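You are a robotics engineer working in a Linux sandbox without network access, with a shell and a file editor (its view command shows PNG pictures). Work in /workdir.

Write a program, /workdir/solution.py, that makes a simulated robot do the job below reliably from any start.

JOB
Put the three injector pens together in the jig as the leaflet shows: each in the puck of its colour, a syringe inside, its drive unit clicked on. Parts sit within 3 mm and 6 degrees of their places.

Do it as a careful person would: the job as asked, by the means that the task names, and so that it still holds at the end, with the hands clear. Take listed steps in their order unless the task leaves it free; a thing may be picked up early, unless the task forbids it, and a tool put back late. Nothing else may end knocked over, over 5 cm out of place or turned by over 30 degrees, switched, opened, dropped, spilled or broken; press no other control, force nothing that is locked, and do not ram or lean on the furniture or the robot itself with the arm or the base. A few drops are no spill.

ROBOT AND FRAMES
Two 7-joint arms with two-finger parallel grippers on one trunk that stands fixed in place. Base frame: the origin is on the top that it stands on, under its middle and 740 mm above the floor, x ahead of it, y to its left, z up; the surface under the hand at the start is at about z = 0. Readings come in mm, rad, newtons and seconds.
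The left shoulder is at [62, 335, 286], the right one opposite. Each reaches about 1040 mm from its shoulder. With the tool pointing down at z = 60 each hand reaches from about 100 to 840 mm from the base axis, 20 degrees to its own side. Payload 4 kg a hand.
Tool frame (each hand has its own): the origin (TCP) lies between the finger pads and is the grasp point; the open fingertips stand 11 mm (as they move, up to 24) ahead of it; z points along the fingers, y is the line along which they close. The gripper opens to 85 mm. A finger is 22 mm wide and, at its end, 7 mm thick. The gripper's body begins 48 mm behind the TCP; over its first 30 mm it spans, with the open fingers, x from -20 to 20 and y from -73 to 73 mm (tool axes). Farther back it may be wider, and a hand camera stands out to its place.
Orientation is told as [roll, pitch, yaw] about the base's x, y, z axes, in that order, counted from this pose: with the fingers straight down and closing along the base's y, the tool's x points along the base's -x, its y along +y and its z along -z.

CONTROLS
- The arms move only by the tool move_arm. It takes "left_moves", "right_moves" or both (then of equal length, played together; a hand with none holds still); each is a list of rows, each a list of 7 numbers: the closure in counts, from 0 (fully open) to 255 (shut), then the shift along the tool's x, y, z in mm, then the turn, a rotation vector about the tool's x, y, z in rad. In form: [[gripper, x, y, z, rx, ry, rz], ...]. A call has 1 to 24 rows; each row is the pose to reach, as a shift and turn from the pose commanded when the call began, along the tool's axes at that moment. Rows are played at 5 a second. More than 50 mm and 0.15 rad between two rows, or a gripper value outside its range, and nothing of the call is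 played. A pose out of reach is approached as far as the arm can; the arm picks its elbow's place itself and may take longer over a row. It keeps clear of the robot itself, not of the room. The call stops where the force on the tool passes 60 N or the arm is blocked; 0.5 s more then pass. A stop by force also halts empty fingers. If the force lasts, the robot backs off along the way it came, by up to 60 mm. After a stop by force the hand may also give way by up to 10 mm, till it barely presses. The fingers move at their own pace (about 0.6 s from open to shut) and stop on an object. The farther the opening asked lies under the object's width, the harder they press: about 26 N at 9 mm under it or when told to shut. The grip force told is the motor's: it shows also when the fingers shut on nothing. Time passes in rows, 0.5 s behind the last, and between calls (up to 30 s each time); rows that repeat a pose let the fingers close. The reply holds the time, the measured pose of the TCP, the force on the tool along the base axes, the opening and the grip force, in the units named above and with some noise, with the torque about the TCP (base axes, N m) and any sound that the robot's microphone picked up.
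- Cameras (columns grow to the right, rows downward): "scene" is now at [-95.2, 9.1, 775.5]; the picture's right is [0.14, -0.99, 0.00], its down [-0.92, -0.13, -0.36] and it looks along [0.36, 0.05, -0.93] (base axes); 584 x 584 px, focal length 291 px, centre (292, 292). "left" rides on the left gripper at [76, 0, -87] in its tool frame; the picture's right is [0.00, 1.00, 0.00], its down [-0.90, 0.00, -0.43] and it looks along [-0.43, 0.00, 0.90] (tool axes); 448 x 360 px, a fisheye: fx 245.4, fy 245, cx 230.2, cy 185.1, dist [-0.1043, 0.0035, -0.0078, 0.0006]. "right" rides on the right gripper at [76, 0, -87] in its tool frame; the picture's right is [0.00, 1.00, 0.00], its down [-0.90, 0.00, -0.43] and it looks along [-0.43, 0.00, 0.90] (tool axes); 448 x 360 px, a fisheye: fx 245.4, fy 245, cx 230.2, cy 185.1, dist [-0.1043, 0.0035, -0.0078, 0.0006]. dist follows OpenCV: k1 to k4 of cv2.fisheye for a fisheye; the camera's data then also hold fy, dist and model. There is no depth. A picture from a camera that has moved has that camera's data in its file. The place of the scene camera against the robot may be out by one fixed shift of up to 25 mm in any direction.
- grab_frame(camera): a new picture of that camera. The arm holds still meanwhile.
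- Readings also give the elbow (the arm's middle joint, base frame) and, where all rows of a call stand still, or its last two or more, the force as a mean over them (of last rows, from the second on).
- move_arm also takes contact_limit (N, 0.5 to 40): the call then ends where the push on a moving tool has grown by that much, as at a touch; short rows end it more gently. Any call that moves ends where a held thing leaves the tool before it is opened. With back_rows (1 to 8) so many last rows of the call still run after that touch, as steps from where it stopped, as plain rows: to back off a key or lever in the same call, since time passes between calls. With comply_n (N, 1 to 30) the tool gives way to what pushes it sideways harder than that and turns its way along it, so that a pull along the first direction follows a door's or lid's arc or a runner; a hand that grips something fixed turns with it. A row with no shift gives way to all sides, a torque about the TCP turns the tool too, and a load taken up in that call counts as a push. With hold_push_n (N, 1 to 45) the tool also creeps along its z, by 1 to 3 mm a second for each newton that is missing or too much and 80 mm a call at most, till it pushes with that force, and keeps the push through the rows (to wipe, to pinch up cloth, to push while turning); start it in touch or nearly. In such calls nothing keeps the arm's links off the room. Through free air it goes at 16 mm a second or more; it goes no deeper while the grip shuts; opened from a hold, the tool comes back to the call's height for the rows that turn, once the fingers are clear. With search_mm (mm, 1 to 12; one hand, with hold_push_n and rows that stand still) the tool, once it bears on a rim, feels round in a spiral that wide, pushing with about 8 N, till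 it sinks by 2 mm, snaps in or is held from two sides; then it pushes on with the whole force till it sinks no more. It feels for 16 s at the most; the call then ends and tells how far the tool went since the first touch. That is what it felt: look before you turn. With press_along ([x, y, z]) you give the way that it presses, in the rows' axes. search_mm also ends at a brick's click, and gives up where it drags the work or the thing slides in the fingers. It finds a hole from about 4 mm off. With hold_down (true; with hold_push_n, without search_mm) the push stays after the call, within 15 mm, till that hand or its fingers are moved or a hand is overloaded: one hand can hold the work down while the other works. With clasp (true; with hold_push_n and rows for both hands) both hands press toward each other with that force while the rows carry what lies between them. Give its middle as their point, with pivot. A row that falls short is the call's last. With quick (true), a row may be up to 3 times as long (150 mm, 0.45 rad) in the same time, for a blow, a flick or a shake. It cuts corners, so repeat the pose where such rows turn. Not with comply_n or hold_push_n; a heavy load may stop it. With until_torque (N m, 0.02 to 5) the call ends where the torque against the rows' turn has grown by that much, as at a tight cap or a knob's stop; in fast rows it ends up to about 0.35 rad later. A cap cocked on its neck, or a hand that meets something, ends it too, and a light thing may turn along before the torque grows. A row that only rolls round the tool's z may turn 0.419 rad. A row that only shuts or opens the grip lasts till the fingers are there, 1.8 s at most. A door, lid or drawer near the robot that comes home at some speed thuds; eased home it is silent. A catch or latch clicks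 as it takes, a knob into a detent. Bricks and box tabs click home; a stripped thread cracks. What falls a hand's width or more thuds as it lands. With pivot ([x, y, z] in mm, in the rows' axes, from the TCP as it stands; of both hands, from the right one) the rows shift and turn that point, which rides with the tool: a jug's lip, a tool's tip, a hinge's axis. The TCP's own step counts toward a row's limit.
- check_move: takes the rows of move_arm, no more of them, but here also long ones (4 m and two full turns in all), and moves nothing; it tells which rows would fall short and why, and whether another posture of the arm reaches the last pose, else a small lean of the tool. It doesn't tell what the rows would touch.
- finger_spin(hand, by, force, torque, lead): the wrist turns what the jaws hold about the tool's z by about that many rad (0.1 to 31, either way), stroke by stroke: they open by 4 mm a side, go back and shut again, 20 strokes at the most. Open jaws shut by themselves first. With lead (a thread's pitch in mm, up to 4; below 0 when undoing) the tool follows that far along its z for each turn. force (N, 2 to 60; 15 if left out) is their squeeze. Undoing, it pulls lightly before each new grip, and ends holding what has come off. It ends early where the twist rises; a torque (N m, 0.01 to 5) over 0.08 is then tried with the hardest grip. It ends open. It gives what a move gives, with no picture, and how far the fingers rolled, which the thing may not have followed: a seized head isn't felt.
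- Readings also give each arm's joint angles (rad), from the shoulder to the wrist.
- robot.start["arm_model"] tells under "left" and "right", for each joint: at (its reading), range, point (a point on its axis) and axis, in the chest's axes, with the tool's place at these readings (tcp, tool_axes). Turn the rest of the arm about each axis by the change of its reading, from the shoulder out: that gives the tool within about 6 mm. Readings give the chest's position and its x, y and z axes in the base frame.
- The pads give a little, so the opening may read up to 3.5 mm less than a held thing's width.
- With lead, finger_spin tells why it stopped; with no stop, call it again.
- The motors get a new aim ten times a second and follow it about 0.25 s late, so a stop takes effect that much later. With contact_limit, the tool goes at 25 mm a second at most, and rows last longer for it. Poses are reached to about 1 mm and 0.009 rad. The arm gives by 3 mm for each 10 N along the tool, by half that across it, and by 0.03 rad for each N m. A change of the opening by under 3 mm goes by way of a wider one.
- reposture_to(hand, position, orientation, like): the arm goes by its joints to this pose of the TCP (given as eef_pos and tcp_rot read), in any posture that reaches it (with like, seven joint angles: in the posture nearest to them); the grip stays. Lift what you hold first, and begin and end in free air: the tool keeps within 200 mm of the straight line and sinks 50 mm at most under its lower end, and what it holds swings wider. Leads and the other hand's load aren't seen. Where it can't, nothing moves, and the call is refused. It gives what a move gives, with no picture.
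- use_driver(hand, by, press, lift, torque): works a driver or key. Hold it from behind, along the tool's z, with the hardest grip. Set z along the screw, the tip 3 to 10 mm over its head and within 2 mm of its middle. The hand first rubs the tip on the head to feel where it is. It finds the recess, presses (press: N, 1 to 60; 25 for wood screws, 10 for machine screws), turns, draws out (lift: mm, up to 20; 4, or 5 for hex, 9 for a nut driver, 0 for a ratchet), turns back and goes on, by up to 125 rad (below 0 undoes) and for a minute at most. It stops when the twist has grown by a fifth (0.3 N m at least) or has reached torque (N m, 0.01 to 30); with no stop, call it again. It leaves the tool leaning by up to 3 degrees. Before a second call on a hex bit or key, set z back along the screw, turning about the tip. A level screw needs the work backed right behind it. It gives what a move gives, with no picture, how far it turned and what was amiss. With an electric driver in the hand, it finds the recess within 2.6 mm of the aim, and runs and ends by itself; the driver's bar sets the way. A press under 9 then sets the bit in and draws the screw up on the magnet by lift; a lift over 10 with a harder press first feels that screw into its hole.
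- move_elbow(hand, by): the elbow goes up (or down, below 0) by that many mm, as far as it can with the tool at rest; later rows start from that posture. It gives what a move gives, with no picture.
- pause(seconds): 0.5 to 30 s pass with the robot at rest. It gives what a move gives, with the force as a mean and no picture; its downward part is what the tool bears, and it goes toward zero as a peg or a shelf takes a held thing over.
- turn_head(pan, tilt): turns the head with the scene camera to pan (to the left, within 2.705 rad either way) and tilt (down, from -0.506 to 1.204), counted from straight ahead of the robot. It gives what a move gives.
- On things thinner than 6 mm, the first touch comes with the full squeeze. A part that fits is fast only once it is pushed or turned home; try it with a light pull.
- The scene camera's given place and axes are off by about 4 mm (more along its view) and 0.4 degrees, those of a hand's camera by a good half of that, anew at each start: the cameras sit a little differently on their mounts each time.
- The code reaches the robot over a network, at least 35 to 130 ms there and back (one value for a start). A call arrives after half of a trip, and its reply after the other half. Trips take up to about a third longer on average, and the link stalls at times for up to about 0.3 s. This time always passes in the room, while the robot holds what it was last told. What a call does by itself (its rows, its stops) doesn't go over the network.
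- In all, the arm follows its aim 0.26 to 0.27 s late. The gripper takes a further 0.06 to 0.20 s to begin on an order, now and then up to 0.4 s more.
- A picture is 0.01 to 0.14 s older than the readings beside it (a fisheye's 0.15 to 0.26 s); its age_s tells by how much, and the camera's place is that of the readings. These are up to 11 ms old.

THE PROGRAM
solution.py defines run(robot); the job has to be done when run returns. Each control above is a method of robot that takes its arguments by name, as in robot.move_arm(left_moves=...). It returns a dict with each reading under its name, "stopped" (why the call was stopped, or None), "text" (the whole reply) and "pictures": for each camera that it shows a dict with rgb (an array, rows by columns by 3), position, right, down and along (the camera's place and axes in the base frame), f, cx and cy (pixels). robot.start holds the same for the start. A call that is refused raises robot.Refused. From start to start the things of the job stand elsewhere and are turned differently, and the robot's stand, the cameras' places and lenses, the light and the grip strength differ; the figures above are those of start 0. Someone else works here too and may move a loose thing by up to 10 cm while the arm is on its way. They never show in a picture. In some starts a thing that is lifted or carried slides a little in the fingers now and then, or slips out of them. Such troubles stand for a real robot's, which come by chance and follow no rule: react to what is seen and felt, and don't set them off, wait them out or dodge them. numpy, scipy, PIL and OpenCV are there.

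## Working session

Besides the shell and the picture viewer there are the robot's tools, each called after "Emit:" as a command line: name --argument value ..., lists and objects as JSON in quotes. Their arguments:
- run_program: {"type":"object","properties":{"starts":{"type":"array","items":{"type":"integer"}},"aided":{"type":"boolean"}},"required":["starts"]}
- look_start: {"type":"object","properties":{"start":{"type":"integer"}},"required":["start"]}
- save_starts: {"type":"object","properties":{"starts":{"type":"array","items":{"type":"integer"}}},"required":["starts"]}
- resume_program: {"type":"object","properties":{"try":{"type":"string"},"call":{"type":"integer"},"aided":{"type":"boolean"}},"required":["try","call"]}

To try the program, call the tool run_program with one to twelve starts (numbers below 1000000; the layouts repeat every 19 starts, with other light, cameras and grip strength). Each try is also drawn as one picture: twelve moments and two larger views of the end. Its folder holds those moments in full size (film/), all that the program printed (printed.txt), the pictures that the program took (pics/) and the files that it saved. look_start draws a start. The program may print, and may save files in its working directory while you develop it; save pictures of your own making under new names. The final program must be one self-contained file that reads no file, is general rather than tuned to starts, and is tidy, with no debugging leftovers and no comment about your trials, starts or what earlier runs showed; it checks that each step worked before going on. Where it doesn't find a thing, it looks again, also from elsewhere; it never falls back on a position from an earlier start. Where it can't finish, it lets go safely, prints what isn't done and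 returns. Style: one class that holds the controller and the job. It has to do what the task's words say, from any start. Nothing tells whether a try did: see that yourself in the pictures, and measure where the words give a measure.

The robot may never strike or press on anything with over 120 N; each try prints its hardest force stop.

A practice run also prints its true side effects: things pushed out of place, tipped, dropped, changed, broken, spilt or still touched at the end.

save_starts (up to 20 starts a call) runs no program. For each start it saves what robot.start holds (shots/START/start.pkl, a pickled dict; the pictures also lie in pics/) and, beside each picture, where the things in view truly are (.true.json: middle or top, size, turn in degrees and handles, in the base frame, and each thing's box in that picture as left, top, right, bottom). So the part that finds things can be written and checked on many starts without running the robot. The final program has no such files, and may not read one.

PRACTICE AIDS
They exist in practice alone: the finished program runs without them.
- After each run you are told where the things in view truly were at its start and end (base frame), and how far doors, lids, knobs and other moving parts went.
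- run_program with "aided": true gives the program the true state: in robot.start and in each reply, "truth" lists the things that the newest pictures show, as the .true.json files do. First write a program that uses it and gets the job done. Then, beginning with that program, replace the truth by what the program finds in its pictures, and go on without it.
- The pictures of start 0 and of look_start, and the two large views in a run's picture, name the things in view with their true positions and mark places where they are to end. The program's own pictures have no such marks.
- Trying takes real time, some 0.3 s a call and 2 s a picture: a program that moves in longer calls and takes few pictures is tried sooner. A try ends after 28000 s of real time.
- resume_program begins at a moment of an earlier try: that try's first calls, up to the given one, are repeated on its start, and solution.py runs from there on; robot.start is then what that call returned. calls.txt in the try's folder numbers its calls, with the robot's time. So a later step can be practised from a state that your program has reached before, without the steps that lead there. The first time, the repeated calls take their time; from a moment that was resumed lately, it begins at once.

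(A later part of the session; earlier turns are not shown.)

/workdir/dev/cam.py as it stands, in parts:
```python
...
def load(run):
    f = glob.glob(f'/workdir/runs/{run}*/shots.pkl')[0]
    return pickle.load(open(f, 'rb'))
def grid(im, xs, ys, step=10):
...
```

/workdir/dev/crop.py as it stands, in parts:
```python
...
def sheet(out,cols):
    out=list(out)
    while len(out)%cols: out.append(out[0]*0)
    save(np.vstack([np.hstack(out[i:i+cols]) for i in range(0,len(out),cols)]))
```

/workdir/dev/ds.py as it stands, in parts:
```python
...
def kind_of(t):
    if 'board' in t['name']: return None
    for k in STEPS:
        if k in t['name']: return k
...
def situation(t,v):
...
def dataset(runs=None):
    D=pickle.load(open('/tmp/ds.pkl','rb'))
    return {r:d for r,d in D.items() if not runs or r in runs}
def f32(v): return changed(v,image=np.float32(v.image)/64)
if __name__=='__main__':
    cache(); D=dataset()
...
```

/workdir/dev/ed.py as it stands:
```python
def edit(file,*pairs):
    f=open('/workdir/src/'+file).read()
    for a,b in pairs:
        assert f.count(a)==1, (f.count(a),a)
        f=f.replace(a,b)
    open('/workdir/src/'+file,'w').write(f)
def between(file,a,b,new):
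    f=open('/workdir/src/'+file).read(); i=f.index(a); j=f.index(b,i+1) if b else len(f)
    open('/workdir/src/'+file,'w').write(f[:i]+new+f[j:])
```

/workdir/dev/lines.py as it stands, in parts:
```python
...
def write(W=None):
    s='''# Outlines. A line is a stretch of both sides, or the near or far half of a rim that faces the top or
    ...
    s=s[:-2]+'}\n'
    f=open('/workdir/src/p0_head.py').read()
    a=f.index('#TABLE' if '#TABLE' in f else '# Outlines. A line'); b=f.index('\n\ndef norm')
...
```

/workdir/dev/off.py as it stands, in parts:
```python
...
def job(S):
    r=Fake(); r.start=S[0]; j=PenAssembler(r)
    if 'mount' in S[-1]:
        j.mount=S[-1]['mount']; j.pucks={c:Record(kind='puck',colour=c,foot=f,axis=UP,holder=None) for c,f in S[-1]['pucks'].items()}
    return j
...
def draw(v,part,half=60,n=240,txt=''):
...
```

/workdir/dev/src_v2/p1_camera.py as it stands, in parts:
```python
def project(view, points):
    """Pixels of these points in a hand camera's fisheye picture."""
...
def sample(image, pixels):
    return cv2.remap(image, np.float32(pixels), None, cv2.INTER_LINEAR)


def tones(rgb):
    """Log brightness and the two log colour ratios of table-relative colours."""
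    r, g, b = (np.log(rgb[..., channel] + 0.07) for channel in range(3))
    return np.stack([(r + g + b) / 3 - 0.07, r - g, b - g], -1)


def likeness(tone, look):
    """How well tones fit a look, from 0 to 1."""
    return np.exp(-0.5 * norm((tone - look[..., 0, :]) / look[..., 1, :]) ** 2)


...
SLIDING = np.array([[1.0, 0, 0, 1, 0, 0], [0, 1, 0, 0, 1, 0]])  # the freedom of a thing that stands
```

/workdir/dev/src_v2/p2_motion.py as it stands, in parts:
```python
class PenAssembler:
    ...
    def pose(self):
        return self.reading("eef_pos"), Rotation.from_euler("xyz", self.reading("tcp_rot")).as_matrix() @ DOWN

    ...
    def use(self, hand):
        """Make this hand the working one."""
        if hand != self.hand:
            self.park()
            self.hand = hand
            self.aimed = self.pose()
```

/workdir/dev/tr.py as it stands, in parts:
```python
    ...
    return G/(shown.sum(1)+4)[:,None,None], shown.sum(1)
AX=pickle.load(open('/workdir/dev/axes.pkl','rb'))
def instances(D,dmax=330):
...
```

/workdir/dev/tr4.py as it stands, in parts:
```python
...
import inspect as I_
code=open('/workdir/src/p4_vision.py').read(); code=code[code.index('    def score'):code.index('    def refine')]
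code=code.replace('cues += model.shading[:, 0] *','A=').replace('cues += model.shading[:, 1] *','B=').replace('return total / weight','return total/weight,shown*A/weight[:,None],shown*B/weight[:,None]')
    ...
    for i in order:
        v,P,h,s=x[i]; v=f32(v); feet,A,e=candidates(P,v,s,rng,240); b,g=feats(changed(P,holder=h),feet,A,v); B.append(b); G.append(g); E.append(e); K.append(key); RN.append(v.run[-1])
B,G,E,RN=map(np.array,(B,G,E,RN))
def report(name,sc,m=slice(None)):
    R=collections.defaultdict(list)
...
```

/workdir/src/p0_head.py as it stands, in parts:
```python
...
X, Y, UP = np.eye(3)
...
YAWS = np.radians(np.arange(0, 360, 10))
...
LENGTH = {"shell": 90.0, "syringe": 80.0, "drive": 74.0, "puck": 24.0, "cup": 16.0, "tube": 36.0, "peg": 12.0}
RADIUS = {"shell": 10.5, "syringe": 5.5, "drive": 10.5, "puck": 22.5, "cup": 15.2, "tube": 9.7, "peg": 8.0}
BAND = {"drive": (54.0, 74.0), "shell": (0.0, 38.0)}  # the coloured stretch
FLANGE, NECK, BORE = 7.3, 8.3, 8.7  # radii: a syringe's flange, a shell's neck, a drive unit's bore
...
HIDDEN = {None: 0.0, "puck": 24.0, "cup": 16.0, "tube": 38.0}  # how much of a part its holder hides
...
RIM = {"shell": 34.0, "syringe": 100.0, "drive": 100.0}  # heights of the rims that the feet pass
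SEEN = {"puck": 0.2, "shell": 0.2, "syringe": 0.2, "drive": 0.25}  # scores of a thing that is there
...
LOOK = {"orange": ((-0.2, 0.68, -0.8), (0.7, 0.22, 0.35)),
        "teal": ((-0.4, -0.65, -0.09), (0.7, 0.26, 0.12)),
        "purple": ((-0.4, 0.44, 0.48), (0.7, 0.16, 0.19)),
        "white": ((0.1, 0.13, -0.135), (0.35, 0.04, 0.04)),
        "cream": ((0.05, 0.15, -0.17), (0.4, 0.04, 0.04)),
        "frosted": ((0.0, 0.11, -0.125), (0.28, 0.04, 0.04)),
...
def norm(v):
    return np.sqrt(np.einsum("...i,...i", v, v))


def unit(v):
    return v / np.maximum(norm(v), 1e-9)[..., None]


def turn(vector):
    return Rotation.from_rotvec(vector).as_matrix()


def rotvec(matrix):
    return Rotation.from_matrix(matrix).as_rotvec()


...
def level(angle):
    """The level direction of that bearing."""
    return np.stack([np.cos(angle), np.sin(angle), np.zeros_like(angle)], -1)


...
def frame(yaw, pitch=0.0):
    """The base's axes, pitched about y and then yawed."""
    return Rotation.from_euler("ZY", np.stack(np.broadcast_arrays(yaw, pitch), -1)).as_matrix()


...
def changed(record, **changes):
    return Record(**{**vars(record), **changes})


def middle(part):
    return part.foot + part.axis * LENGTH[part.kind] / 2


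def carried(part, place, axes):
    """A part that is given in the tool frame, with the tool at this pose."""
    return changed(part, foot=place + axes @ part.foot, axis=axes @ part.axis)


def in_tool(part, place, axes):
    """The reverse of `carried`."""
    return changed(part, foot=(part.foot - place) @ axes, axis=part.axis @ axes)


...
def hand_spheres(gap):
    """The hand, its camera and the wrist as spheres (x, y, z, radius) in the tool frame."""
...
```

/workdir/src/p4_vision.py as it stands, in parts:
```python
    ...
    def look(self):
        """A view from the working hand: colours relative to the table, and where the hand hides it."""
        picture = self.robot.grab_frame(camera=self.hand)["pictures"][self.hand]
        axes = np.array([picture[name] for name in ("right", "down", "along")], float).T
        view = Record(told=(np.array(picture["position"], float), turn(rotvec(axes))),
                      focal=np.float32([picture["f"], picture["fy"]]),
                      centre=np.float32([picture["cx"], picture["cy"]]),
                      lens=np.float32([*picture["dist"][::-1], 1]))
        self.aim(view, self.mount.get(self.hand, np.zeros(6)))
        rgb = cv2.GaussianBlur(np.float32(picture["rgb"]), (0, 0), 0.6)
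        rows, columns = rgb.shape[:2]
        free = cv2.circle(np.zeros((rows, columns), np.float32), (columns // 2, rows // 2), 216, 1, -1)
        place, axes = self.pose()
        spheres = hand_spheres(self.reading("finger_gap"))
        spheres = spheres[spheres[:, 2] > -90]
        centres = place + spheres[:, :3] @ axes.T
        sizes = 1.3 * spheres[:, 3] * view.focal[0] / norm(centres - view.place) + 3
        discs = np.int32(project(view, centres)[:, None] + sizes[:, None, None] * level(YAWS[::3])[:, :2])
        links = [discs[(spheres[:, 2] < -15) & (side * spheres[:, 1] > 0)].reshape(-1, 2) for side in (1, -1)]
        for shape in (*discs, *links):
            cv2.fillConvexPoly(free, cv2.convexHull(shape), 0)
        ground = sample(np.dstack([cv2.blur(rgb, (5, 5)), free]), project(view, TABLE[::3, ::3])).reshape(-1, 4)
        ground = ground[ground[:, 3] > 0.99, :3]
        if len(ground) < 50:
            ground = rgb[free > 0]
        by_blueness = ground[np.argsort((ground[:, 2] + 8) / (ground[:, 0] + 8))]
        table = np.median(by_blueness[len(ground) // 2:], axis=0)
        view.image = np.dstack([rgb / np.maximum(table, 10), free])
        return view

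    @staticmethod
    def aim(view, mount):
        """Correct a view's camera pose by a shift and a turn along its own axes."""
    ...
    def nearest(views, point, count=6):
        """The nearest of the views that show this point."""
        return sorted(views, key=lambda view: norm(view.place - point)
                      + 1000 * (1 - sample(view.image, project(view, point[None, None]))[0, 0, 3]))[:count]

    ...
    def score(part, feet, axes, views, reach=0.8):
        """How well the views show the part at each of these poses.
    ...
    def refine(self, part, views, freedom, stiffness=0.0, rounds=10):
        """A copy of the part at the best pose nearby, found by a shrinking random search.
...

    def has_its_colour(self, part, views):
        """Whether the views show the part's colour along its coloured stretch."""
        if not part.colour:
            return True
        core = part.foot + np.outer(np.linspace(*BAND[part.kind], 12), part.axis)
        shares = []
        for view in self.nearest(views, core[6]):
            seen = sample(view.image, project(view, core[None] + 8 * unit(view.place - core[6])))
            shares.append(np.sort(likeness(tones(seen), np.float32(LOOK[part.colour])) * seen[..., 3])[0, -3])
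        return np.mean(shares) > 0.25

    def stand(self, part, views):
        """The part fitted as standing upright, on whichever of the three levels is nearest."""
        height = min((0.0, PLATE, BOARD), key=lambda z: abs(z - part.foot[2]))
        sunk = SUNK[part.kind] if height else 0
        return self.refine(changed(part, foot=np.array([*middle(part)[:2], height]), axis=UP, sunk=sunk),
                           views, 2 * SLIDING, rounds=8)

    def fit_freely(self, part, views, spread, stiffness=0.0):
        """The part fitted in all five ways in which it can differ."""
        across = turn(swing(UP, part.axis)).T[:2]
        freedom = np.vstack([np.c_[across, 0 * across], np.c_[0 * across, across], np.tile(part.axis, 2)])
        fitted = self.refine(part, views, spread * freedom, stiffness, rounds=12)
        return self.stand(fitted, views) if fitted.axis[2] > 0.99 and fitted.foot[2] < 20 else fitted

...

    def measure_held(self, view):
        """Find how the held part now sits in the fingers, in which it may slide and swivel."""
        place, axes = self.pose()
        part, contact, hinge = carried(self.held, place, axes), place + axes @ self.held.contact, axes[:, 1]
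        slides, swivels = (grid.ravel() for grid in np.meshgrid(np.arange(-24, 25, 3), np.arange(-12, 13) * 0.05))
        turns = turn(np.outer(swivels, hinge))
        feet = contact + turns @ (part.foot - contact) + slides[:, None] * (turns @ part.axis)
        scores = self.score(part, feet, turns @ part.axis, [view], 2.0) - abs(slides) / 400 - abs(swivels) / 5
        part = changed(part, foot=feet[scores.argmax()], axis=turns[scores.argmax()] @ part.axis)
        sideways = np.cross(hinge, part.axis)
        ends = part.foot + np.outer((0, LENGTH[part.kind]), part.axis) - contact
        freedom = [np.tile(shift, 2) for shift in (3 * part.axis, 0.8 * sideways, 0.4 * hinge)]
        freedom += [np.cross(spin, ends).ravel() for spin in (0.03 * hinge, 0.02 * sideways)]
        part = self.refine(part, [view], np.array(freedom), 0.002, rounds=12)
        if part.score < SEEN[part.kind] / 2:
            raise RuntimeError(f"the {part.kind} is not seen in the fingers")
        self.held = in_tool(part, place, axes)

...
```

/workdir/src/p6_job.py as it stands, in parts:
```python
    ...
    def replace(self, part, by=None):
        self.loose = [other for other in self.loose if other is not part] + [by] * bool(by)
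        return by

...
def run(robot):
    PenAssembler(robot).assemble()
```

View /tmp/a.png

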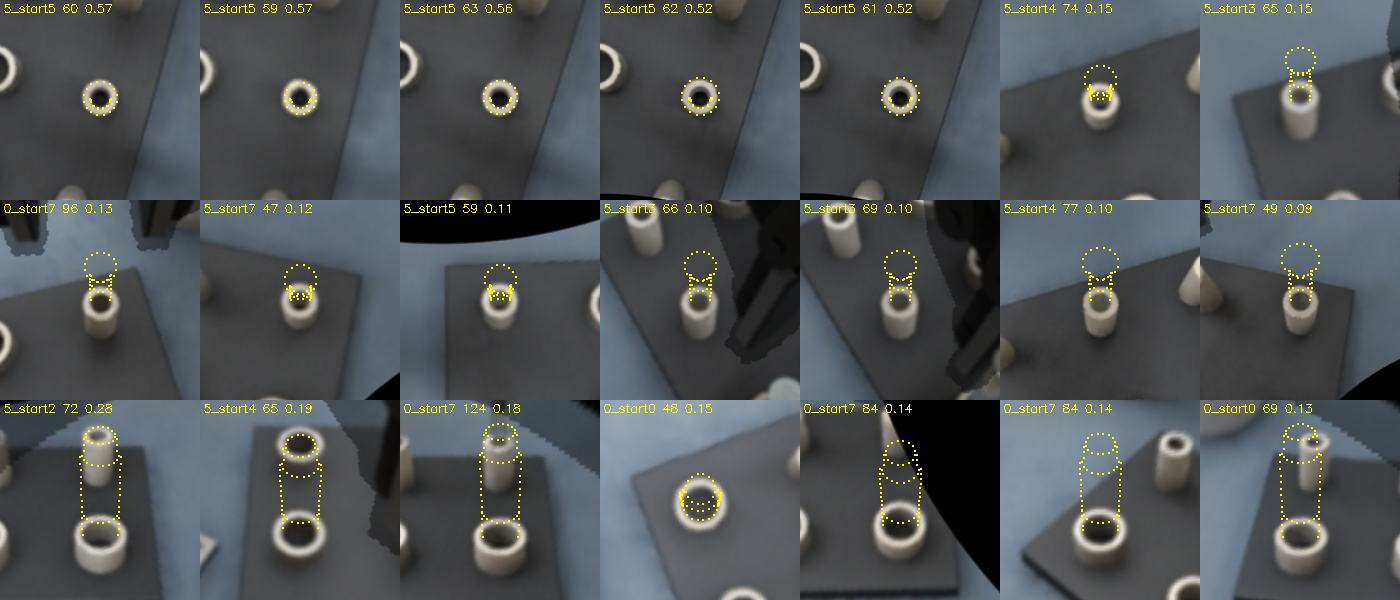

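```bash
cd /workdir/dev && cat > u8.py <<'E'
from ds import *
import collections
src=open('tr.py').read(); exec(src[src.index('AX=pickle'):src.index("if __name__")])
D=dataset(); j=job(load('017')); R=collections.defaultdict(list)
np.set_printoptions(precision=3)
disc=(np.array([1.5,3.0,4.2])[:,None,None]*level(YAWS[::3])).reshape(1,-1,3)
for v,P,h,s in instances(D,330):
    if h!='puck': continue
    e=np.degrees(np.arccos(unit(v.place-P.foot-UP*90)[2]))
    if e>55: continue
    if any(kind_of(u) and 0<norm((np.array(u['centre'])-middle(P))[:2])<25 and u['centre'][2]>70 for u in v.truth): continue
    full=any(kind_of(u)=='syringe' and norm(np.array(u['centre'])-middle(P))<10 for u in v.truth)
    v=f32(v); r=j.refine(changed(P,holder='puck'),[v],SLIDING,0.0,4)
    x=sample(v.image,project(v,r.foot+UP*92+disc))[0]
    if x[:,3].min()<.99: continue
    t=tones(x); ring=tones(sample(v.image,project(v,r.foot+UP*90+7.2*level(YAWS)[None])))[0]
    sy=j.refine(Record(kind='syringe',colour=None,foot=r.foot+UP*12,axis=UP,holder=None),[v],.3*SLIDING,0.01,2)
    R[full].append([*t.mean(0),np.percentile(t[:,0],15),t[:,0].std(),*(np.median(ring,0)-t.mean(0)),likeness(t,np.float32(LOOK['flange'])).mean(),e,norm(v.place-P.foot-90*UP),int(v.run[-1]),v.i])
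names='b rg bg blow bsd ringb ringrg ringbg like e d'.split()
for i,n in enumerate(names): print(n.ljust(7),*[np.percentile(np.array(R[f])[:,i],[0,2,10,50,90,98,100]) for f in(False,True)])
print(len(R[False]),len(R[True])); pickle.dump(R,open('/tmp/neck.pkl','wb'))
import matplotlib; matplotlib.use('Agg'); import matplotlib.pyplot as plt
f,a=plt.subplots(1,3,figsize=(15,5))
for ax,(p,q) in zip(a,((1,3),(8,5),(9,8))):
    for fl,m in((False,'x'),(True,'o')): A=np.array(R[fl]); ax.scatter(A[:,p],A[:,q],c=A[:,11],marker=m,s=14,cmap='tab10',vmin=0,vmax=10)
    ax.set_xlabel(names[p]); ax.set_ylabel(names[q])
plt.savefig('/tmp/a.png',dpi=90)
E
time python u8.py
```

```text
b       [-0.37  -0.3   -0.222 -0.096  0.059  0.104  0.251] [-0.041  0.041  0.096  0.164  0.231  0.607  0.788]
rg      [-0.026  0.043  0.084  0.103  0.172  0.412  0.506] [0.043 0.049 0.058 0.069 0.1   0.162 0.18 ]
bg      [-0.351 -0.269 -0.155 -0.127 -0.1   -0.077  0.087] [-0.198 -0.175 -0.138 -0.121 -0.113 -0.103 -0.077]
blow    [-0.458 -0.41  -0.302 -0.174 -0.009  0.058  0.209] [-0.094  0.025  0.077  0.135  0.204  0.604  0.782]
bsd     [0.015 0.027 0.034 0.063 0.092 0.148 0.251] [0.001 0.003 0.011 0.02  0.032 0.101 0.129]
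ringb   [0.036 0.059 0.143 0.266 0.356 0.423 0.466] [-0.346 -0.315 -0.098  0.001  0.041  0.071  0.078]
ringrg  [-0.295 -0.21  -0.04  -0.001  0.012  0.041  0.107] [-0.035 -0.024 -0.01   0.019  0.029  0.037  0.069]
ringbg  [-0.152 -0.014 -0.001  0.014  0.034  0.129  0.188] [-0.015 -0.008 -0.001  0.007  0.022  0.03   0.041]
like    [0.    0.    0.    0.046 0.345 0.505 0.653] [0.    0.    0.092 0.859 0.936 0.959 0.966]
e       [ 2.424  4.347 11.996 31.744 47.829 53.427 54.87 ] [ 3.216  6.187 14.663 31.766 49.241 52.141 54.382]
d       [ 64.998 103.764 139.826 183.336 248.155 281.941 295.506] [115.859 119.614 162.561 198.293 247.384 279.135 290.672]
235 108Traceback (most recent call last):
  File "/workdir/dev/u8.py", line 22, in <module>
    import matplotlib; matplotlib.use('Agg'); import matplotlib.pyplot as plt
    ^^^^^^^^^^^^^^^^^
ModuleNotFoundError: No module named 'matplotlib'

real	0m22.123s
user	0m20.514s
sys	0m1.786s
```

```bash
cd /workdir/dev && python - <<'E'
import pickle,numpy as np
np.set_printoptions(precision=2,suppress=True,linewidth=170)
R=pickle.load(open('/tmp/neck.pkl','rb')); A,B=np.array(R[False]),np.array(R[True])
print('b rg bg blow bsd ringb ringrg ringbg like e d run i')
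print(A[np.argsort(A[:,5])[:14]]); print(B[np.argsort(-B[:,5])[:5]]); print(B[np.argsort(B[:,8])[:12]])
for n,f in (('ringb',lambda X:X[:,5]),('ring-low',lambda X:X[:,5]+X[:,0]-X[:,3]),('ringb-.15like',lambda X:X[:,5]-.15*X[:,8]),('ringb-.3like',lambda X:X[:,5]-.3*X[:,8])):
    print(n,np.sort(f(A))[:10],np.sort(f(B))[::-1][:6])
E
```

```text
b rg bg blow bsd ringb ringrg ringbg like e d run i
[[  0.25   0.11  -0.15   0.21   0.04   0.04   0.     0.01   0.24  54.   104.27   4.    42.  ]
 [  0.09   0.09  -0.1    0.05   0.04   0.04   0.01  -0.     0.49  53.57 102.69   2.    57.  ]
 [  0.08   0.09  -0.1    0.04   0.05   0.04   0.     0.     0.39  53.36 105.02   1.    42.  ]
 [  0.12   0.09  -0.09   0.08   0.04   0.05  -0.01   0.01   0.36  51.43 181.46   0.    85.  ]
 [  0.11   0.09  -0.12   0.06   0.05   0.05  -0.01   0.01   0.65  40.54 186.94   7.    78.  ]
 [  0.14   0.09  -0.11   0.08   0.06   0.06   0.     0.     0.62  40.79 121.08   7.    30.  ]
 [  0.09   0.08  -0.1    0.03   0.04   0.07   0.01   0.01   0.54  41.94 119.07   2.    56.  ]
 [  0.07   0.1   -0.11   0.01   0.05   0.09   0.    -0.     0.4   45.35 126.74   2.    48.  ]
 [  0.07   0.09  -0.11   0.02   0.05   0.11   0.     0.01   0.41  40.09 122.97   1.    41.  ]
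 [  0.09   0.09  -0.11   0.04   0.04   0.11   0.     0.01   0.52  37.46 151.14   2.    50.  ]
 [  0.1    0.1   -0.12   0.06   0.06   0.12   0.     0.01   0.54  32.47 147.3    7.    31.  ]
 [  0.13   0.11  -0.14   0.06   0.08   0.12   0.01   0.01   0.38  43.73 127.26   4.    49.  ]
 [  0.07   0.1   -0.12  -0.04   0.09   0.12   0.     0.01   0.41  38.48 177.84   7.    65.  ]
 [  0.06   0.1   -0.11   0.02   0.05   0.12  -0.     0.01   0.42  33.5  148.43   1.    43.  ]]
[[  0.17   0.07  -0.12   0.13   0.03   0.08   0.02   0.     0.91  23.14 188.2    4.    80.  ]
 [  0.12   0.07  -0.11   0.1    0.02   0.07   0.02   0.01   0.81  15.69 164.19   2.    94.  ]
 [  0.11   0.06  -0.12   0.09   0.02   0.07   0.03   0.03   0.82   8.87 197.63   4.    94.  ]
 [  0.11   0.05  -0.11   0.08   0.02   0.07   0.02   0.     0.59  18.88 170.02   4.    86.  ]
 [  0.19   0.08  -0.11   0.16   0.02   0.07   0.03  -0.01   0.85  14.99 184.38   0.    77.  ]]
[[  0.65   0.16  -0.17   0.65   0.    -0.17  -0.02   0.02   0.    21.64 229.71   0.    61.  ]
 [  0.62   0.17  -0.15   0.62   0.    -0.15  -0.02   0.01   0.    20.06 256.28   0.    60.  ]
 [  0.79   0.08  -0.11   0.78   0.01  -0.33   0.03  -0.01   0.    37.16 218.13   4.    95.  ]
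 [  0.13   0.18  -0.2    0.12   0.02  -0.03  -0.01   0.01   0.    24.62 175.73   4.   100.  ]
 [  0.49   0.14  -0.1    0.49   0.    -0.06  -0.02   0.01   0.    33.53 178.86   3.    64.  ]
 [  0.09   0.16  -0.18   0.09   0.01   0.01  -0.01   0.03   0.    24.46 175.52   7.    74.  ]
 [  0.07   0.16  -0.17   0.06   0.01   0.    -0.02   0.01   0.    25.11 180.4    5.    85.  ]
 [  0.46   0.14  -0.13   0.44   0.02  -0.1   -0.01   0.     0.    25.2  178.68   7.    67.  ]
 [  0.04   0.16  -0.18   0.02   0.02  -0.01  -0.04   0.04   0.02  34.89 171.03   5.    78.  ]
 [ -0.04   0.12  -0.13  -0.09   0.04  -0.    -0.     0.01   0.07  25.05 179.1    3.    87.  ]
 [  0.46   0.09  -0.11   0.41   0.06  -0.35  -0.01  -0.     0.08  54.38 240.13   5.    60.  ]
 [  0.5    0.14  -0.12   0.38   0.13  -0.09  -0.03   0.     0.1    5.75 167.99   2.    85.  ]]
ringb [0.04 0.04 0.04 0.05 0.05 0.06 0.07 0.09 0.11 0.11] [0.08 0.07 0.07 0.07 0.07 0.06]
ring-low [0.08 0.08 0.09 0.09 0.11 0.12 0.12 0.14 0.15 0.15] [0.12 0.1  0.1  0.1  0.09 0.09]
ringb-.15like [-0.05 -0.04 -0.03 -0.02 -0.01 -0.   -0.    0.03  0.03  0.04] [ 0.01  0.   -0.01 -0.02 -0.02 -0.02]
ringb-.3like [-0.14 -0.12 -0.11 -0.1  -0.07 -0.06 -0.05 -0.04 -0.04 -0.03] [ 0.01  0.   -0.02 -0.03 -0.03 -0.06]
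```

```bash
cd /workdir/dev && python - <<'E'
from ed import *
between('p4_vision.py','    def has_its_colour','    def fit_freely','''    def has_its_colour(self, part, views):
        """Whether the views show the part's coloured stretch, or a standing syringe's flange."""
        if not part.colour and part.axis[2] < 1:
            return True
        core = part.foot + np.outer(np.linspace(*BAND[part.kind], 12), part.axis)
        look, shares = np.float32(LOOK[part.colour or "flange"]), []
        for view in self.nearest(views, core[6]):
            seen = sample(view.image, project(view, core[None] + 8 * unit(view.place - core[6])))
            shares.append(np.sort(likeness(tones(seen), look) * seen[..., 3])[0, -3])
        return np.mean(shares) > 0.25

    def stand(self, part, views):
        """The part fitted as standing upright on, or in, whatever is below it."""
        place = middle(part) * (1, 1, 0)
        place[2] = max([0] + [top for centre, yaw, half, top in self.slabs
                              if (abs((place - centre) @ frame(yaw))[:2] - half).max() < 4])
        holder = next((holder.kind for holder in (*self.pucks.values(), *self.holders)
                       if holder.kind in HIDDEN and norm(holder.foot - place) < 9), None)
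        return self.refine(changed(part, foot=place, axis=UP, holder=holder), views, 3 * SLIDING)

''')
between('p4_vision.py','        slides, swivels = (grid','        part = changed(part, foot=feet','''        slides, swivels = (grid.ravel() for grid in np.meshgrid(np.linspace(-24, 24, 33), np.linspace(-0.6, 0.6, 61)))
        turns = turn(np.outer(swivels, hinge))
        feet = contact + turns @ (part.foot - contact) + slides[:, None] * (turns @ part.axis)
        scores = self.score(part, feet, turns @ part.axis, [view], 1.3) - abs(slides) / 400 - abs(swivels) / 5
''')
edit('p4_vision.py',('(3 * part.axis, 0.8 * sideways, 0.4 * hinge)','(1.5 * part.axis, 0.6 * sideways, 0.4 * hinge)'),('(0.03 * hinge, 0.02 * sideways)','(0.015 * hinge, 0.015 * sideways)'),
('np.array(freedom), 0.002, rounds=12','np.array(freedom), 0.003'))
edit('p0_head.py',('"shell": (0.0, 38.0)}  # the coloured stretch','"shell": (0.0, 38.0), "syringe": (79.0, 80.0)}  # the telling stretch'))
E
cat > u9.py <<'E'
"""held tests: nominal grip from truth plus a slide"""
from ds import *
import collections
src=open('tr.py').read(); exec(src[src.index('AX=pickle'):src.index("if __name__")])
D=dataset(); j=job(load('017')); rng=np.random.default_rng(0); I=collections.defaultdict(list)
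for v,P,h,s in instances(D,260):
    if s=='held' and P.foot[2]>RIM[P.kind]+3: I[P.kind].append((v,P))
np.set_printoptions(precision=2); out=[]
for key,X in sorted(I.items()):
    R=[];t=time.time()
    for v,P in X:
        v=f32(v); j.pose=lambda:v.tcp; H=in_tool(P,*v.tcp); along=79 if key=='syringe' else 60
        slide=rng.choice([0,0,6,11]); H=changed(H,foot=(H.foot+H.axis*slide+X_*rng.normal()*.5 if (X_:=np.eye(3)[0]) is not None else 0)*(1,0,1)); H.contact=H.foot+H.axis*along
        j.held=H
        try: j.measure_held(v)
        except RuntimeError as e: print(e,v.run,v.i); continue
        r=carried(j.held,*v.tcp); d=r.foot-P.foot; pitch=np.degrees(np.arctan2(H.axis[0],-H.axis[2]))
        R.append((norm(d[:2]),abs(d[2]),np.degrees(np.arccos(r.axis[2])),r.score))
        if R[-1][0]>2.3 or R[-1][1]>4: print('   bad',v.run,v.i,'slide',slide,'pitch %.0f'%pitch,d@v.tcp[1],np.array(R[-1])); out.append(draw(v,r,50,260,f'{v.run} {v.i}'))
    R=np.array(R); print(key,len(R),*[f'{n} {np.percentile(R[:,i],[50,90,100])}' for i,n in enumerate(('xy','z','tilt'))],'score',np.percentile(R[:,3],[0,5,25,50,100]),'%.2fs'%((time.time()-t)/len(R)))
sheet(out[:15],5)
E
time python u9.py
```

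```text
   bad 015_start2 92 slide 11 pitch 0 [11.82 -0.25 -1.1 ] [11.82  1.12 10.22  0.34]
   bad 015_start3 80 slide 0 pitch -0 [ 9.91  0.12 -0.5 ] [9.91 0.47 9.8  0.37]
   bad 015_start4 86 slide 6 pitch -1 [ 3.39  0.47 -1.73] [3.43 1.7  2.63 0.4 ]
   bad 015_start4 100 slide 6 pitch -0 [ 4.28 -0.43 -0.75] [4.31 0.74 4.09 0.35]
   bad 015_start5 71 slide 11 pitch 0 [ 3.18 -0.24 -0.53] [3.19 0.54 2.5  0.36]
   bad 015_start5 78 slide 0 pitch -15 [ 2.6  -0.45 -0.36] [2.65 0.32 1.87 0.33]
   bad 015_start5 85 slide 11 pitch 0 [ 3.96 -0.77  0.49] [4.03 0.48 3.67 0.38]
   bad 015_start7 67 slide 11 pitch 0 [ 9.45  0.65 -2.76] [9.48 2.76 8.4  0.39]
   bad 015_start7 74 slide 0 pitch -0 [ 1.65 -1.67 -1.33] [2.35 1.33 2.02 0.35]
drive 15 xy [ 2.65  9.74 11.82] z [1.12 2.35 3.46] tilt [ 2.02  9.24 10.22] score [0.31 0.33 0.35 0.37 0.42] 0.20s
   bad 020_start7 68 slide 6 pitch 15 [ 0.79 -0.26 -5.56] [0.74 5.58 1.31 0.52]
   bad 020_start7 70 slide 6 pitch 16 [ 1.59 -0.51 -3.78] [0.68 4.08 0.33 0.52]
shell 43 xy [0.82 1.52 2.16] z [0.99 2.48 5.58] tilt [0.76 1.38 1.92] score [0.46 0.47 0.5  0.51 0.57] 0.21s
   bad 015_start3 56 slide 11 pitch -0 [-11.73  -0.03   3.9 ] [11.74  3.87  7.14  0.26]
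   bad 015_start7 59 slide 0 pitch 0 [-9.4   0.56 -0.99] [9.41 0.99 7.04 0.27]
   bad 020_start0 56 slide 6 pitch -0 [-2.43 -0.53  0.04] [2.49 0.03 1.34 0.38]
syringe 20 xy [ 1.53  3.18 11.74] z [1.29 2.46 3.87] tilt [1.07 2.34 7.14] score [0.26 0.27 0.31 0.35 0.42] 0.15s
real	0m17.670s
user	0m15.414s
sys	0m3.325s
```

View /tmp/a.png

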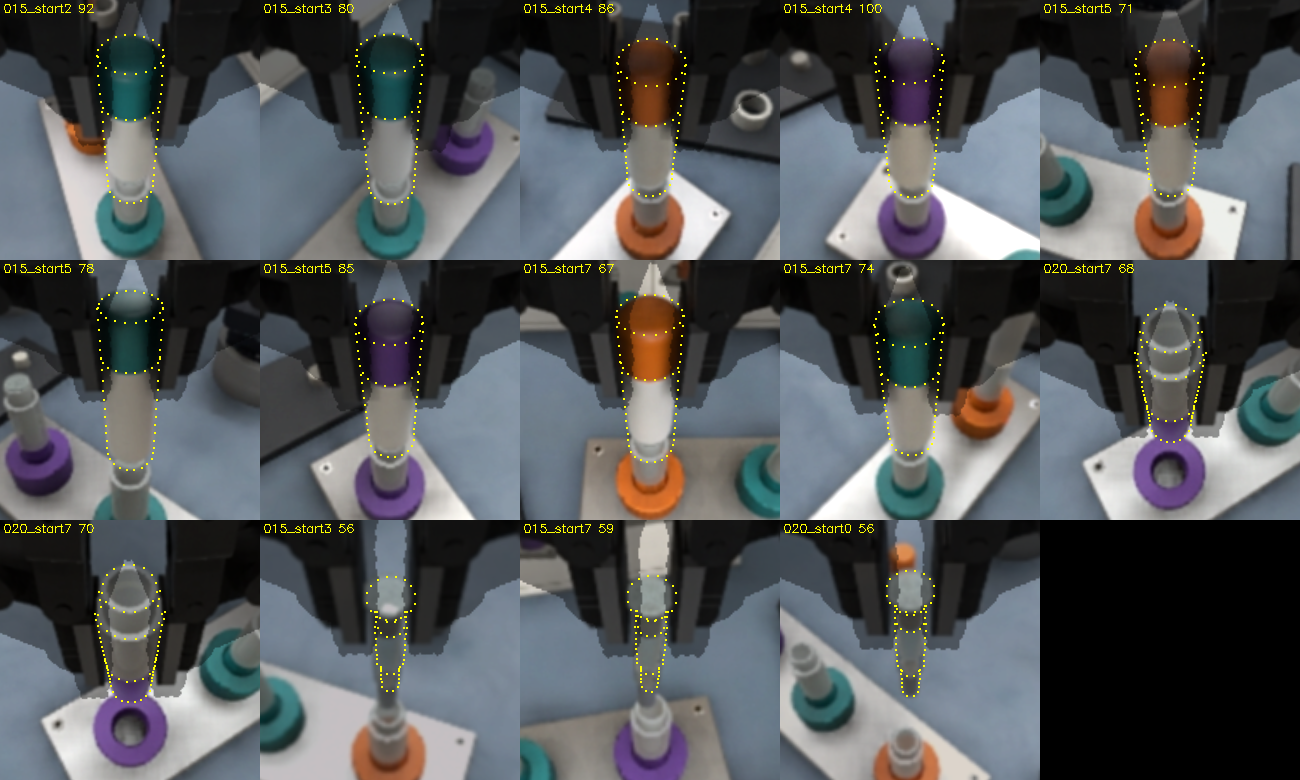

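```bash
cd /workdir/dev && python - <<'E'
from ds import *
D=dataset()
for r,(pk,V) in D.items():
    last=None; s=''
    for v in V:
        for t in v.truth:
            if situation(t,v)=='held' and v.tcp[0][2]>60 and v.gap<RADIUS[kind_of(t)]*2+4.5:
                c=(np.array(t['centre'])-v.tcp[0])@v.tcp[1]; s+=f"{v.i}{kind_of(t)[:2]}({c[0]:.0f},{c[2]:.0f})t{t['tilt']} "
    print(r,s)
E
```

```text
015_start1 17dr(0,28)t0 18dr(1,28)t1 19dr(0,29)t1 24dr(-1,28)t0 25dr(-1,28)t0 26dr(-1,28)t0 31sh(0,20)t0 32sh(-0,21)t0 33sh(-0,21)t0 34sh(0,20)t0 39sh(0,20)t0 40sh(1,20)t0 41sh(1,20)t1 42sh(1,20)t2 47sh(0,20)t0 48sh(1,19)t0 49sh(0,19)t0 50sh(1,20)t1 55sy(-1,50)t0 56sy(-0,51)t1 57sy(-0,51)t1 
015_start2 17dr(0,27)t0 18dr(1,28)t0 19dr(1,27)t1 24dr(-0,29)t0 25dr(-1,29)t0 26dr(-0,28)t0 31dr(-0,28)t0 32dr(-0,28)t0 33dr(1,29)t0 38sh(0,20)t0 39sh(1,20)t0 40sh(1,20)t0 41sh(1,20)t1 46sh(-0,21)t0 47sh(-0,21)t0 48sh(0,21)t0 49sh(-0,21)t1 54sh(-0,21)t0 55sh(0,22)t0 56sh(0,21)t0 57sh(0,22)t1 62sy(1,51)t0 63sy(2,51)t1 64sy(1,51)t0 69sy(-0,51)t1 70sy(-0,50)t1 71sy(-1,52)t0 76sy(1,51)t0 77sy(1,50)t0 78sy(1,50)t0 83dr(0,28)t0 84dr(-0,27)t1 85dr(0,39)t0 90dr(-2,28)t0 91dr(-2,28)t0 92dr(-1,28)t0 97dr(0,28)t0 98dr(0,27)t0 99dr(-0,28)t0 
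015_start3 17dr(-0,28)t0 18dr(-0,28)t1 19dr(-0,27)t0 24dr(0,28)t0 25dr(0,28)t1 26dr(-0,27)t1 31sh(0,19)t0 32sh(-0,19)t1 33sh(0,20)t0 34sh(1,19)t2 39sh(0,21)t0 40sh(1,20)t1 41sh(0,20)t1 42sh(0,21)t0 47sh(0,20)t0 48sh(0,19)t0 49sh(0,20)t0 54sy(0,50)t0 55sy(0,50)t0 56sy(0,50)t0 61sy(10,49)t0 62sy(10,48)t1 63sy(10,48)t1 68sy(-10,50)t0 69sy(-10,49)t1 70sy(-10,49)t1 78dr(-1,28)t0 79dr(-1,27)t0 80dr(-2,28)t0 85dr(-1,28)t0 86dr(-0,28)t1 87dr(-0,28)t0 
015_start4 17dr(-0,28)t0 18dr(-1,28)t0 19dr(-0,27)t0 24dr(1,28)t0 25dr(1,28)t0 26dr(0,28)t0 31sh(-0,20)t0 32sh(-1,20)t0 33sh(-1,19)t0 34sh(-1,20)t1 39sh(0,20)t1 40sh(-1,19)t0 41sh(-0,19)t0 42sh(-1,20)t2 47sh(-0,21)t0 48sh(0,21)t1 49sh(-0,21)t1 50sh(-1,21)t0 70sy(0,49)t0 71sy(0,49)t0 72sy(1,49)t0 77sy(1,51)t0 78sy(-0,51)t0 79sy(-1,51)t0 84dr(0,29)t0 85dr(0,29)t0 86dr(0,29)t1 91dr(0,28)t0 92dr(-0,29)t0 93dr(-0,28)t0 98dr(0,28)t1 99dr(0,28)t1 100dr(-0,28)t1 
015_start5 17dr(6,28)t0 18dr(6,28)t0 19dr(6,28)t0 24sh(-0,21)t0 25sh(0,21)t1 26sh(-1,21)t0 27sh(0,19)t1 32sh(0,21)t1 33sh(-0,20)t0 34sh(1,20)t1 35sh(-0,20)t1 40sh(-0,21)t0 41sh(0,20)t0 42sh(-0,21)t1 43sh(-0,20)t1 48sy(-10,48)t1 49sy(-10,49)t0 50sy(-10,49)t1 55sy(0,50)t0 56sy(1,49)t1 57sy(0,49)t1 62sy(1,50)t0 63sy(1,50)t0 64sy(1,51)t0 69dr(-0,28)t0 70dr(1,28)t0 71dr(1,28)t0 76dr(5,26)t0 77dr(6,27)t0 78dr(5,26)t0 83dr(-0,29)t0 84dr(-0,29)t0 85dr(-0,29)t0 
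015_start7 20sh(0,21)t0 21sh(1,21)t0 22sh(1,21)t0 23sh(1,21)t1 28sh(0,21)t0 29sh(-0,21)t0 30sh(0,21)t0 35sh(0,20)t0 36sh(0,20)t1 37sh(0,21)t0 38sh(1,20)t1 43sy(-0,50)t0 44sy(0,50)t1 45sy(1,50)t1 50sy(10,49)t0 51sy(11,49)t0 52sy(10,49)t0 57sy(0,50)t1 58sy(-0,50)t1 59sy(0,50)t1 60sy(3,49)t4 65dr(-0,28)t1 66dr(-0,28)t1 67dr(-0,28)t0 72dr(1,28)t0 73dr(0,28)t1 74dr(0,28)t1 
019_start0 20dr(-6,27)t0 
020_start0 20dr(-5,28)t0 24sh(-1,19)t1 28sh(0,19)t0 32sh(6,19)t0 56sy(1,51)t0 60sy(-20,46)t1 61sy(-20,46)t4 83sy(12,48)t0 87dr(2,28)t0 91dr(0,29)t1 95dr(-5,29)t0 
020_start7 23dr(-4,19)t1 27sh(-1,19)t1 49sh(-1,20)t1 56dr(2,18)t93 68sh(-4,20)t0 69sh(-5,20)t9 70sh(-5,20)t1 74sy(-0,51)t0 75sy(0,51)t1 76sy(1,51)t51 
```

```bash
cd /workdir/dev && python - <<'E'
from ed import *
between('p4_vision.py','    def measure_held','    @staticmethod\n    def neck_is_open','''    def measure_held(self, views):
        """Find how the held part now sits in the fingers, in which it may slide and swivel."""
        views = [changed(view, place=(view.place - view.hand[0]) @ view.hand[1], axes=view.hand[1].T @ view.axes,
                         image=np.dstack([view.image[..., :3], np.ones_like(view.image[..., 3])])) for view in views]
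        part = self.held
        slides, swivels = (grid.ravel() for grid in np.meshgrid(np.linspace(-24, 24, 33), np.linspace(-0.6, 0.6, 61)))
        turns = turn(np.outer(swivels, Y))
        feet = part.contact + turns @ (part.foot - part.contact) + slides[:, None] * (turns @ part.axis)
        doubt = abs(slides) / 400 + np.minimum(abs(swivels) * (0.5 if part.firm else 0.1), 0.1)
        index = (self.score(part, feet, turns @ part.axis, views, 1.3) - doubt).argmax()
        part = changed(part, foot=feet[index], axis=turns[index] @ part.axis, firm=True)
        sideways = np.cross(Y, part.axis)
        ends = part.foot + np.outer((0, LENGTH[part.kind]), part.axis) - part.contact
        freedom = [np.tile(shift, 2) for shift in (1.5 * part.axis, 0.6 * sideways, 0.4 * Y)]
        freedom += [np.cross(0.015 * spin, ends).ravel() for spin in (Y, sideways)]
        self.held = self.refine(part, views, np.array(freedom), 0.003)
        if self.held.score < SEEN[part.kind] / 2:
            raise RuntimeError(f"the {part.kind} is not seen in the fingers")

''')
edit('p4_vision.py',('''turn(rotvec(axes))),
''','''turn(rotvec(axes))), hand=self.pose(),
'''),('        place, axes = self.pose()\n        spheres = hand_spheres(self.reading','        place, axes = view.hand\n        spheres = hand_spheres(self.reading'))
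s=open('tr4.py').read()
s=s.replace("v,P,h,s=x[i]; v=f32(v);","v,P,h,s=x[i]; v=f32(v)\n        if s=='held': v.image[...,3]=1\n       ")
open('tr4.py','w').write(s)
E
python tr4.py 0.012; sed -n '/^LINES/,/^def norm/p' ../src/p0_head.py | head -15
cat > u9.py <<'E'
"""held tests: nominal grip from truth plus a slide"""
from ds import *
import collections
src=open('tr.py').read(); exec(src[src.index('AX=pickle'):src.index("if __name__")])
D=dataset(); j=job(load('017')); rng=np.random.default_rng(0); I=collections.defaultdict(list)
for v,P,h,s in instances(D,260):
    if s=='held' and v.tcp[0][2]>90: v.hand=v.tcp; I[P.kind].append((v,P))
np.set_printoptions(precision=2); out=[]
for n in(1,2):
 for key,X in sorted(I.items()):
    R=[];t=time.time()
    for (u,Q),(v,P) in zip(X,X[1:]):
        if P.foot[2]<RIM[key]+3 and key!='drive' or n==2 and (u.run!=v.run or v.i-u.i>1 or norm(in_tool(P,*v.tcp).foot-in_tool(Q,*u.tcp).foot)>3): continue
        V=[f32(v),f32(u)][:n]; H=in_tool(P,*v.tcp); along=79 if key=='syringe' else 60
        slide=rng.choice([0,0,6,11]); H=changed(H,foot=(H.foot+H.axis*slide+np.eye(3)[0]*rng.normal()*.5)*(1,0,1),firm=True); H.contact=H.foot+H.axis*along
        j.held=H
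        try: j.measure_held(V)
        except RuntimeError as e: print(e,v.run,v.i); continue
        r=carried(j.held,*v.tcp); d=r.foot-P.foot; pitch=np.degrees(np.arctan2(H.axis[0],-H.axis[2]))
        R.append((norm(d[:2]),abs(d[2]),np.degrees(np.arccos(r.axis[2])),r.score,*(d@v.tcp[1])))
        if R[-1][0]>2.6 or R[-1][1]>4: print('   bad',v.run,v.i,'slide',slide,'pitch %.0f'%pitch,np.array(R[-1])); out.append(draw(V[0],r,50,260,f'{v.run} {v.i}'))
    R=np.array(R); print(n,key,len(R),*[f'{n} {np.percentile(R[:,i],[50,90,100])}' for i,n in enumerate(('xy','z','tilt'))],'score',np.percentile(R[:,3],[0,50]),'bias',R[:,4:].mean(0),'%.2fs'%((time.time()-t)/len(R)))
if out: sheet(out[:15],5)
E
time python u9.py
```

```text
none     drhel 1.1/5% drhol 0.6/0% drlyi 1.1/6% drsea 0.7/0% drtab 0.9/0% putab 0.5/0% shhel 1.2/4% shhol 1.4/3% shsea 0.8/0% syhel 1.2/5% syhol 0.9/0% sylyi 2.6/42%
cv 0.03  drhel 1.0/1% drhol 0.6/0% drlyi 1.0/5% drsea 0.8/0% drtab 0.9/0% putab 0.5/0% shhel 1.0/1% shhol 0.9/0% shsea 0.8/0% syhel 1.2/4% syhol 0.8/0% sylyi 1.7/18%
cv 0.01  drhel 1.0/1% drhol 0.6/0% drlyi 1.0/7% drsea 0.8/0% drtab 0.9/0% putab 0.5/0% shhel 1.0/1% shhol 0.8/0% shsea 0.8/0% syhel 1.2/4% syhol 0.8/0% sylyi 2.1/21%
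cv 0.003 drhel 1.0/1% drhol 0.6/0% drlyi 1.0/7% drsea 0.8/0% drtab 0.9/0% putab 0.5/0% shhel 1.0/1% shhol 0.8/0% shsea 0.8/0% syhel 1.2/3% syhol 0.9/1% sylyi 2.1/24%
all      drhel 1.0/0% drhol 0.6/0% drlyi 0.9/3% drsea 0.8/0% drtab 0.9/0% putab 0.5/0% shhel 1.0/1% shhol 0.8/0% shsea 0.8/0% syhel 1.2/2% syhol 0.8/0% sylyi 1.6/11%
LINES = {
    "shell": [("sides", (0, 38), 10.5, "colour", -0.1, 0.1), ("sides", (38, 78), 10.5, "frosted", 0.05, 0.05),
              ("sides", (78, 90), 8.2, "frosted", 0.0, 0.0), ("near foot", 0, 10.5, "colour", 0.1, -0.1),
              ("far foot", 0, 10.5, "colour", 0.0, 0.0), ("near top", 38, 10.5, "colour", -0.25, 0.05),
              ("near top", 78, 9.5, "frosted", -0.1, 0.15), ("near top", 90, 7.2, "frosted", -0.05, 0.2),
              ("far top", 90, 7.2, "frosted", -0.1, 0.3)],
    "syringe": [("sides", (0, 24), 4.0, "rubber", -0.05, -0.2), ("sides", (24, 62), 5.4, "glass", -0.1, -0.3),
                ("sides", (62, 73), 5.0, "rubber", -0.15, 0.05), ("near foot", 0, 4.0, "rubber", 0.0, -0.15),
                ("far foot", 0, 4.0, "rubber", -0.05, -0.15), ("near top", 24, 4.0, "rubber", -0.3, 0.05),
                ("near foot", 62, 4.6, "rubber", -0.2, 0.2), ("near top", 73, 4.6, "rubber", 0.15, 0.1),
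                ("near foot", 79, 7.3, "flange", 0.4, -0.05), ("far top", 80, 7.3, "flange", 0.25, 0.05)],
    "drive": [("sides", (0, 54), 10.5, "white", 0.1, 0.2), ("sides", (54, 74), 10.5, "colour", -0.1, 0.25),
              ("near foot", 0, 10.5, "white", 0.05, -0.15), ("far foot", 0, 10.5, "white", 0.0, -0.05),
              ("near foot", 54, 10.5, "colour", -0.2, -0.05), ("near top", 73, 10.2, "colour", 0.15, -0.05),
              ("far top", 73, 10.2, "colour", -0.15, 0.15)],
   bad 015_start5 78 slide 6 pitch -15 [ 2.62  0.14  1.35  0.29  2.45 -0.46 -0.8 ]
1 drive 40 xy [1.09 1.77 2.62] z [0.61 1.71 2.93] tilt [0.49 0.86 2.86] score [0.26 0.33] bias [-0.02  0.24  0.24] 0.23s
   bad 020_start7 68 slide 11 pitch 15 [ 1.01  4.21  1.02  0.49  0.16 -0.27 -4.32]
1 shell 42 xy [0.7  1.44 2.31] z [0.88 2.42 4.21] tilt [0.68 1.16 2.11] score [0.46 0.5 ] bias [-0.41  0.16 -0.28] 0.26s
   bad 020_start0 83 slide 11 pitch -15 [ 2.91  0.55  1.2   0.42 -2.56  1.49  0.12]
1 syringe 20 xy [1.36 2.19 2.91] z [0.73 2.55 3.6 ] tilt [0.69 1.23 1.6 ] score [0.38 0.43] bias [-0.87  0.09  0.01] 0.20s
2 drive 12 xy [0.76 1.44 1.78] z [0.58 1.13 2.11] tilt [0.43 1.16 1.25] score [0.27 0.31] bias [ 0.   -0.    0.35] 0.45s
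2 shell 18 xy [0.93 1.31 1.76] z [0.62 1.74 2.61] tilt [0.52 1.06 1.17] score [0.47 0.5 ] bias [-0.59  0.31  0.43] 0.49s
2 syringe 16 xy [1.14 1.5  2.2 ] z [0.92 2.09 2.92] tilt [0.44 0.93 1.38] score [0.33 0.43] bias [-0.1   0.24 -0.06] 0.39s
real	0m46.693s
user	0m43.609s
sys	0m5.189s
```

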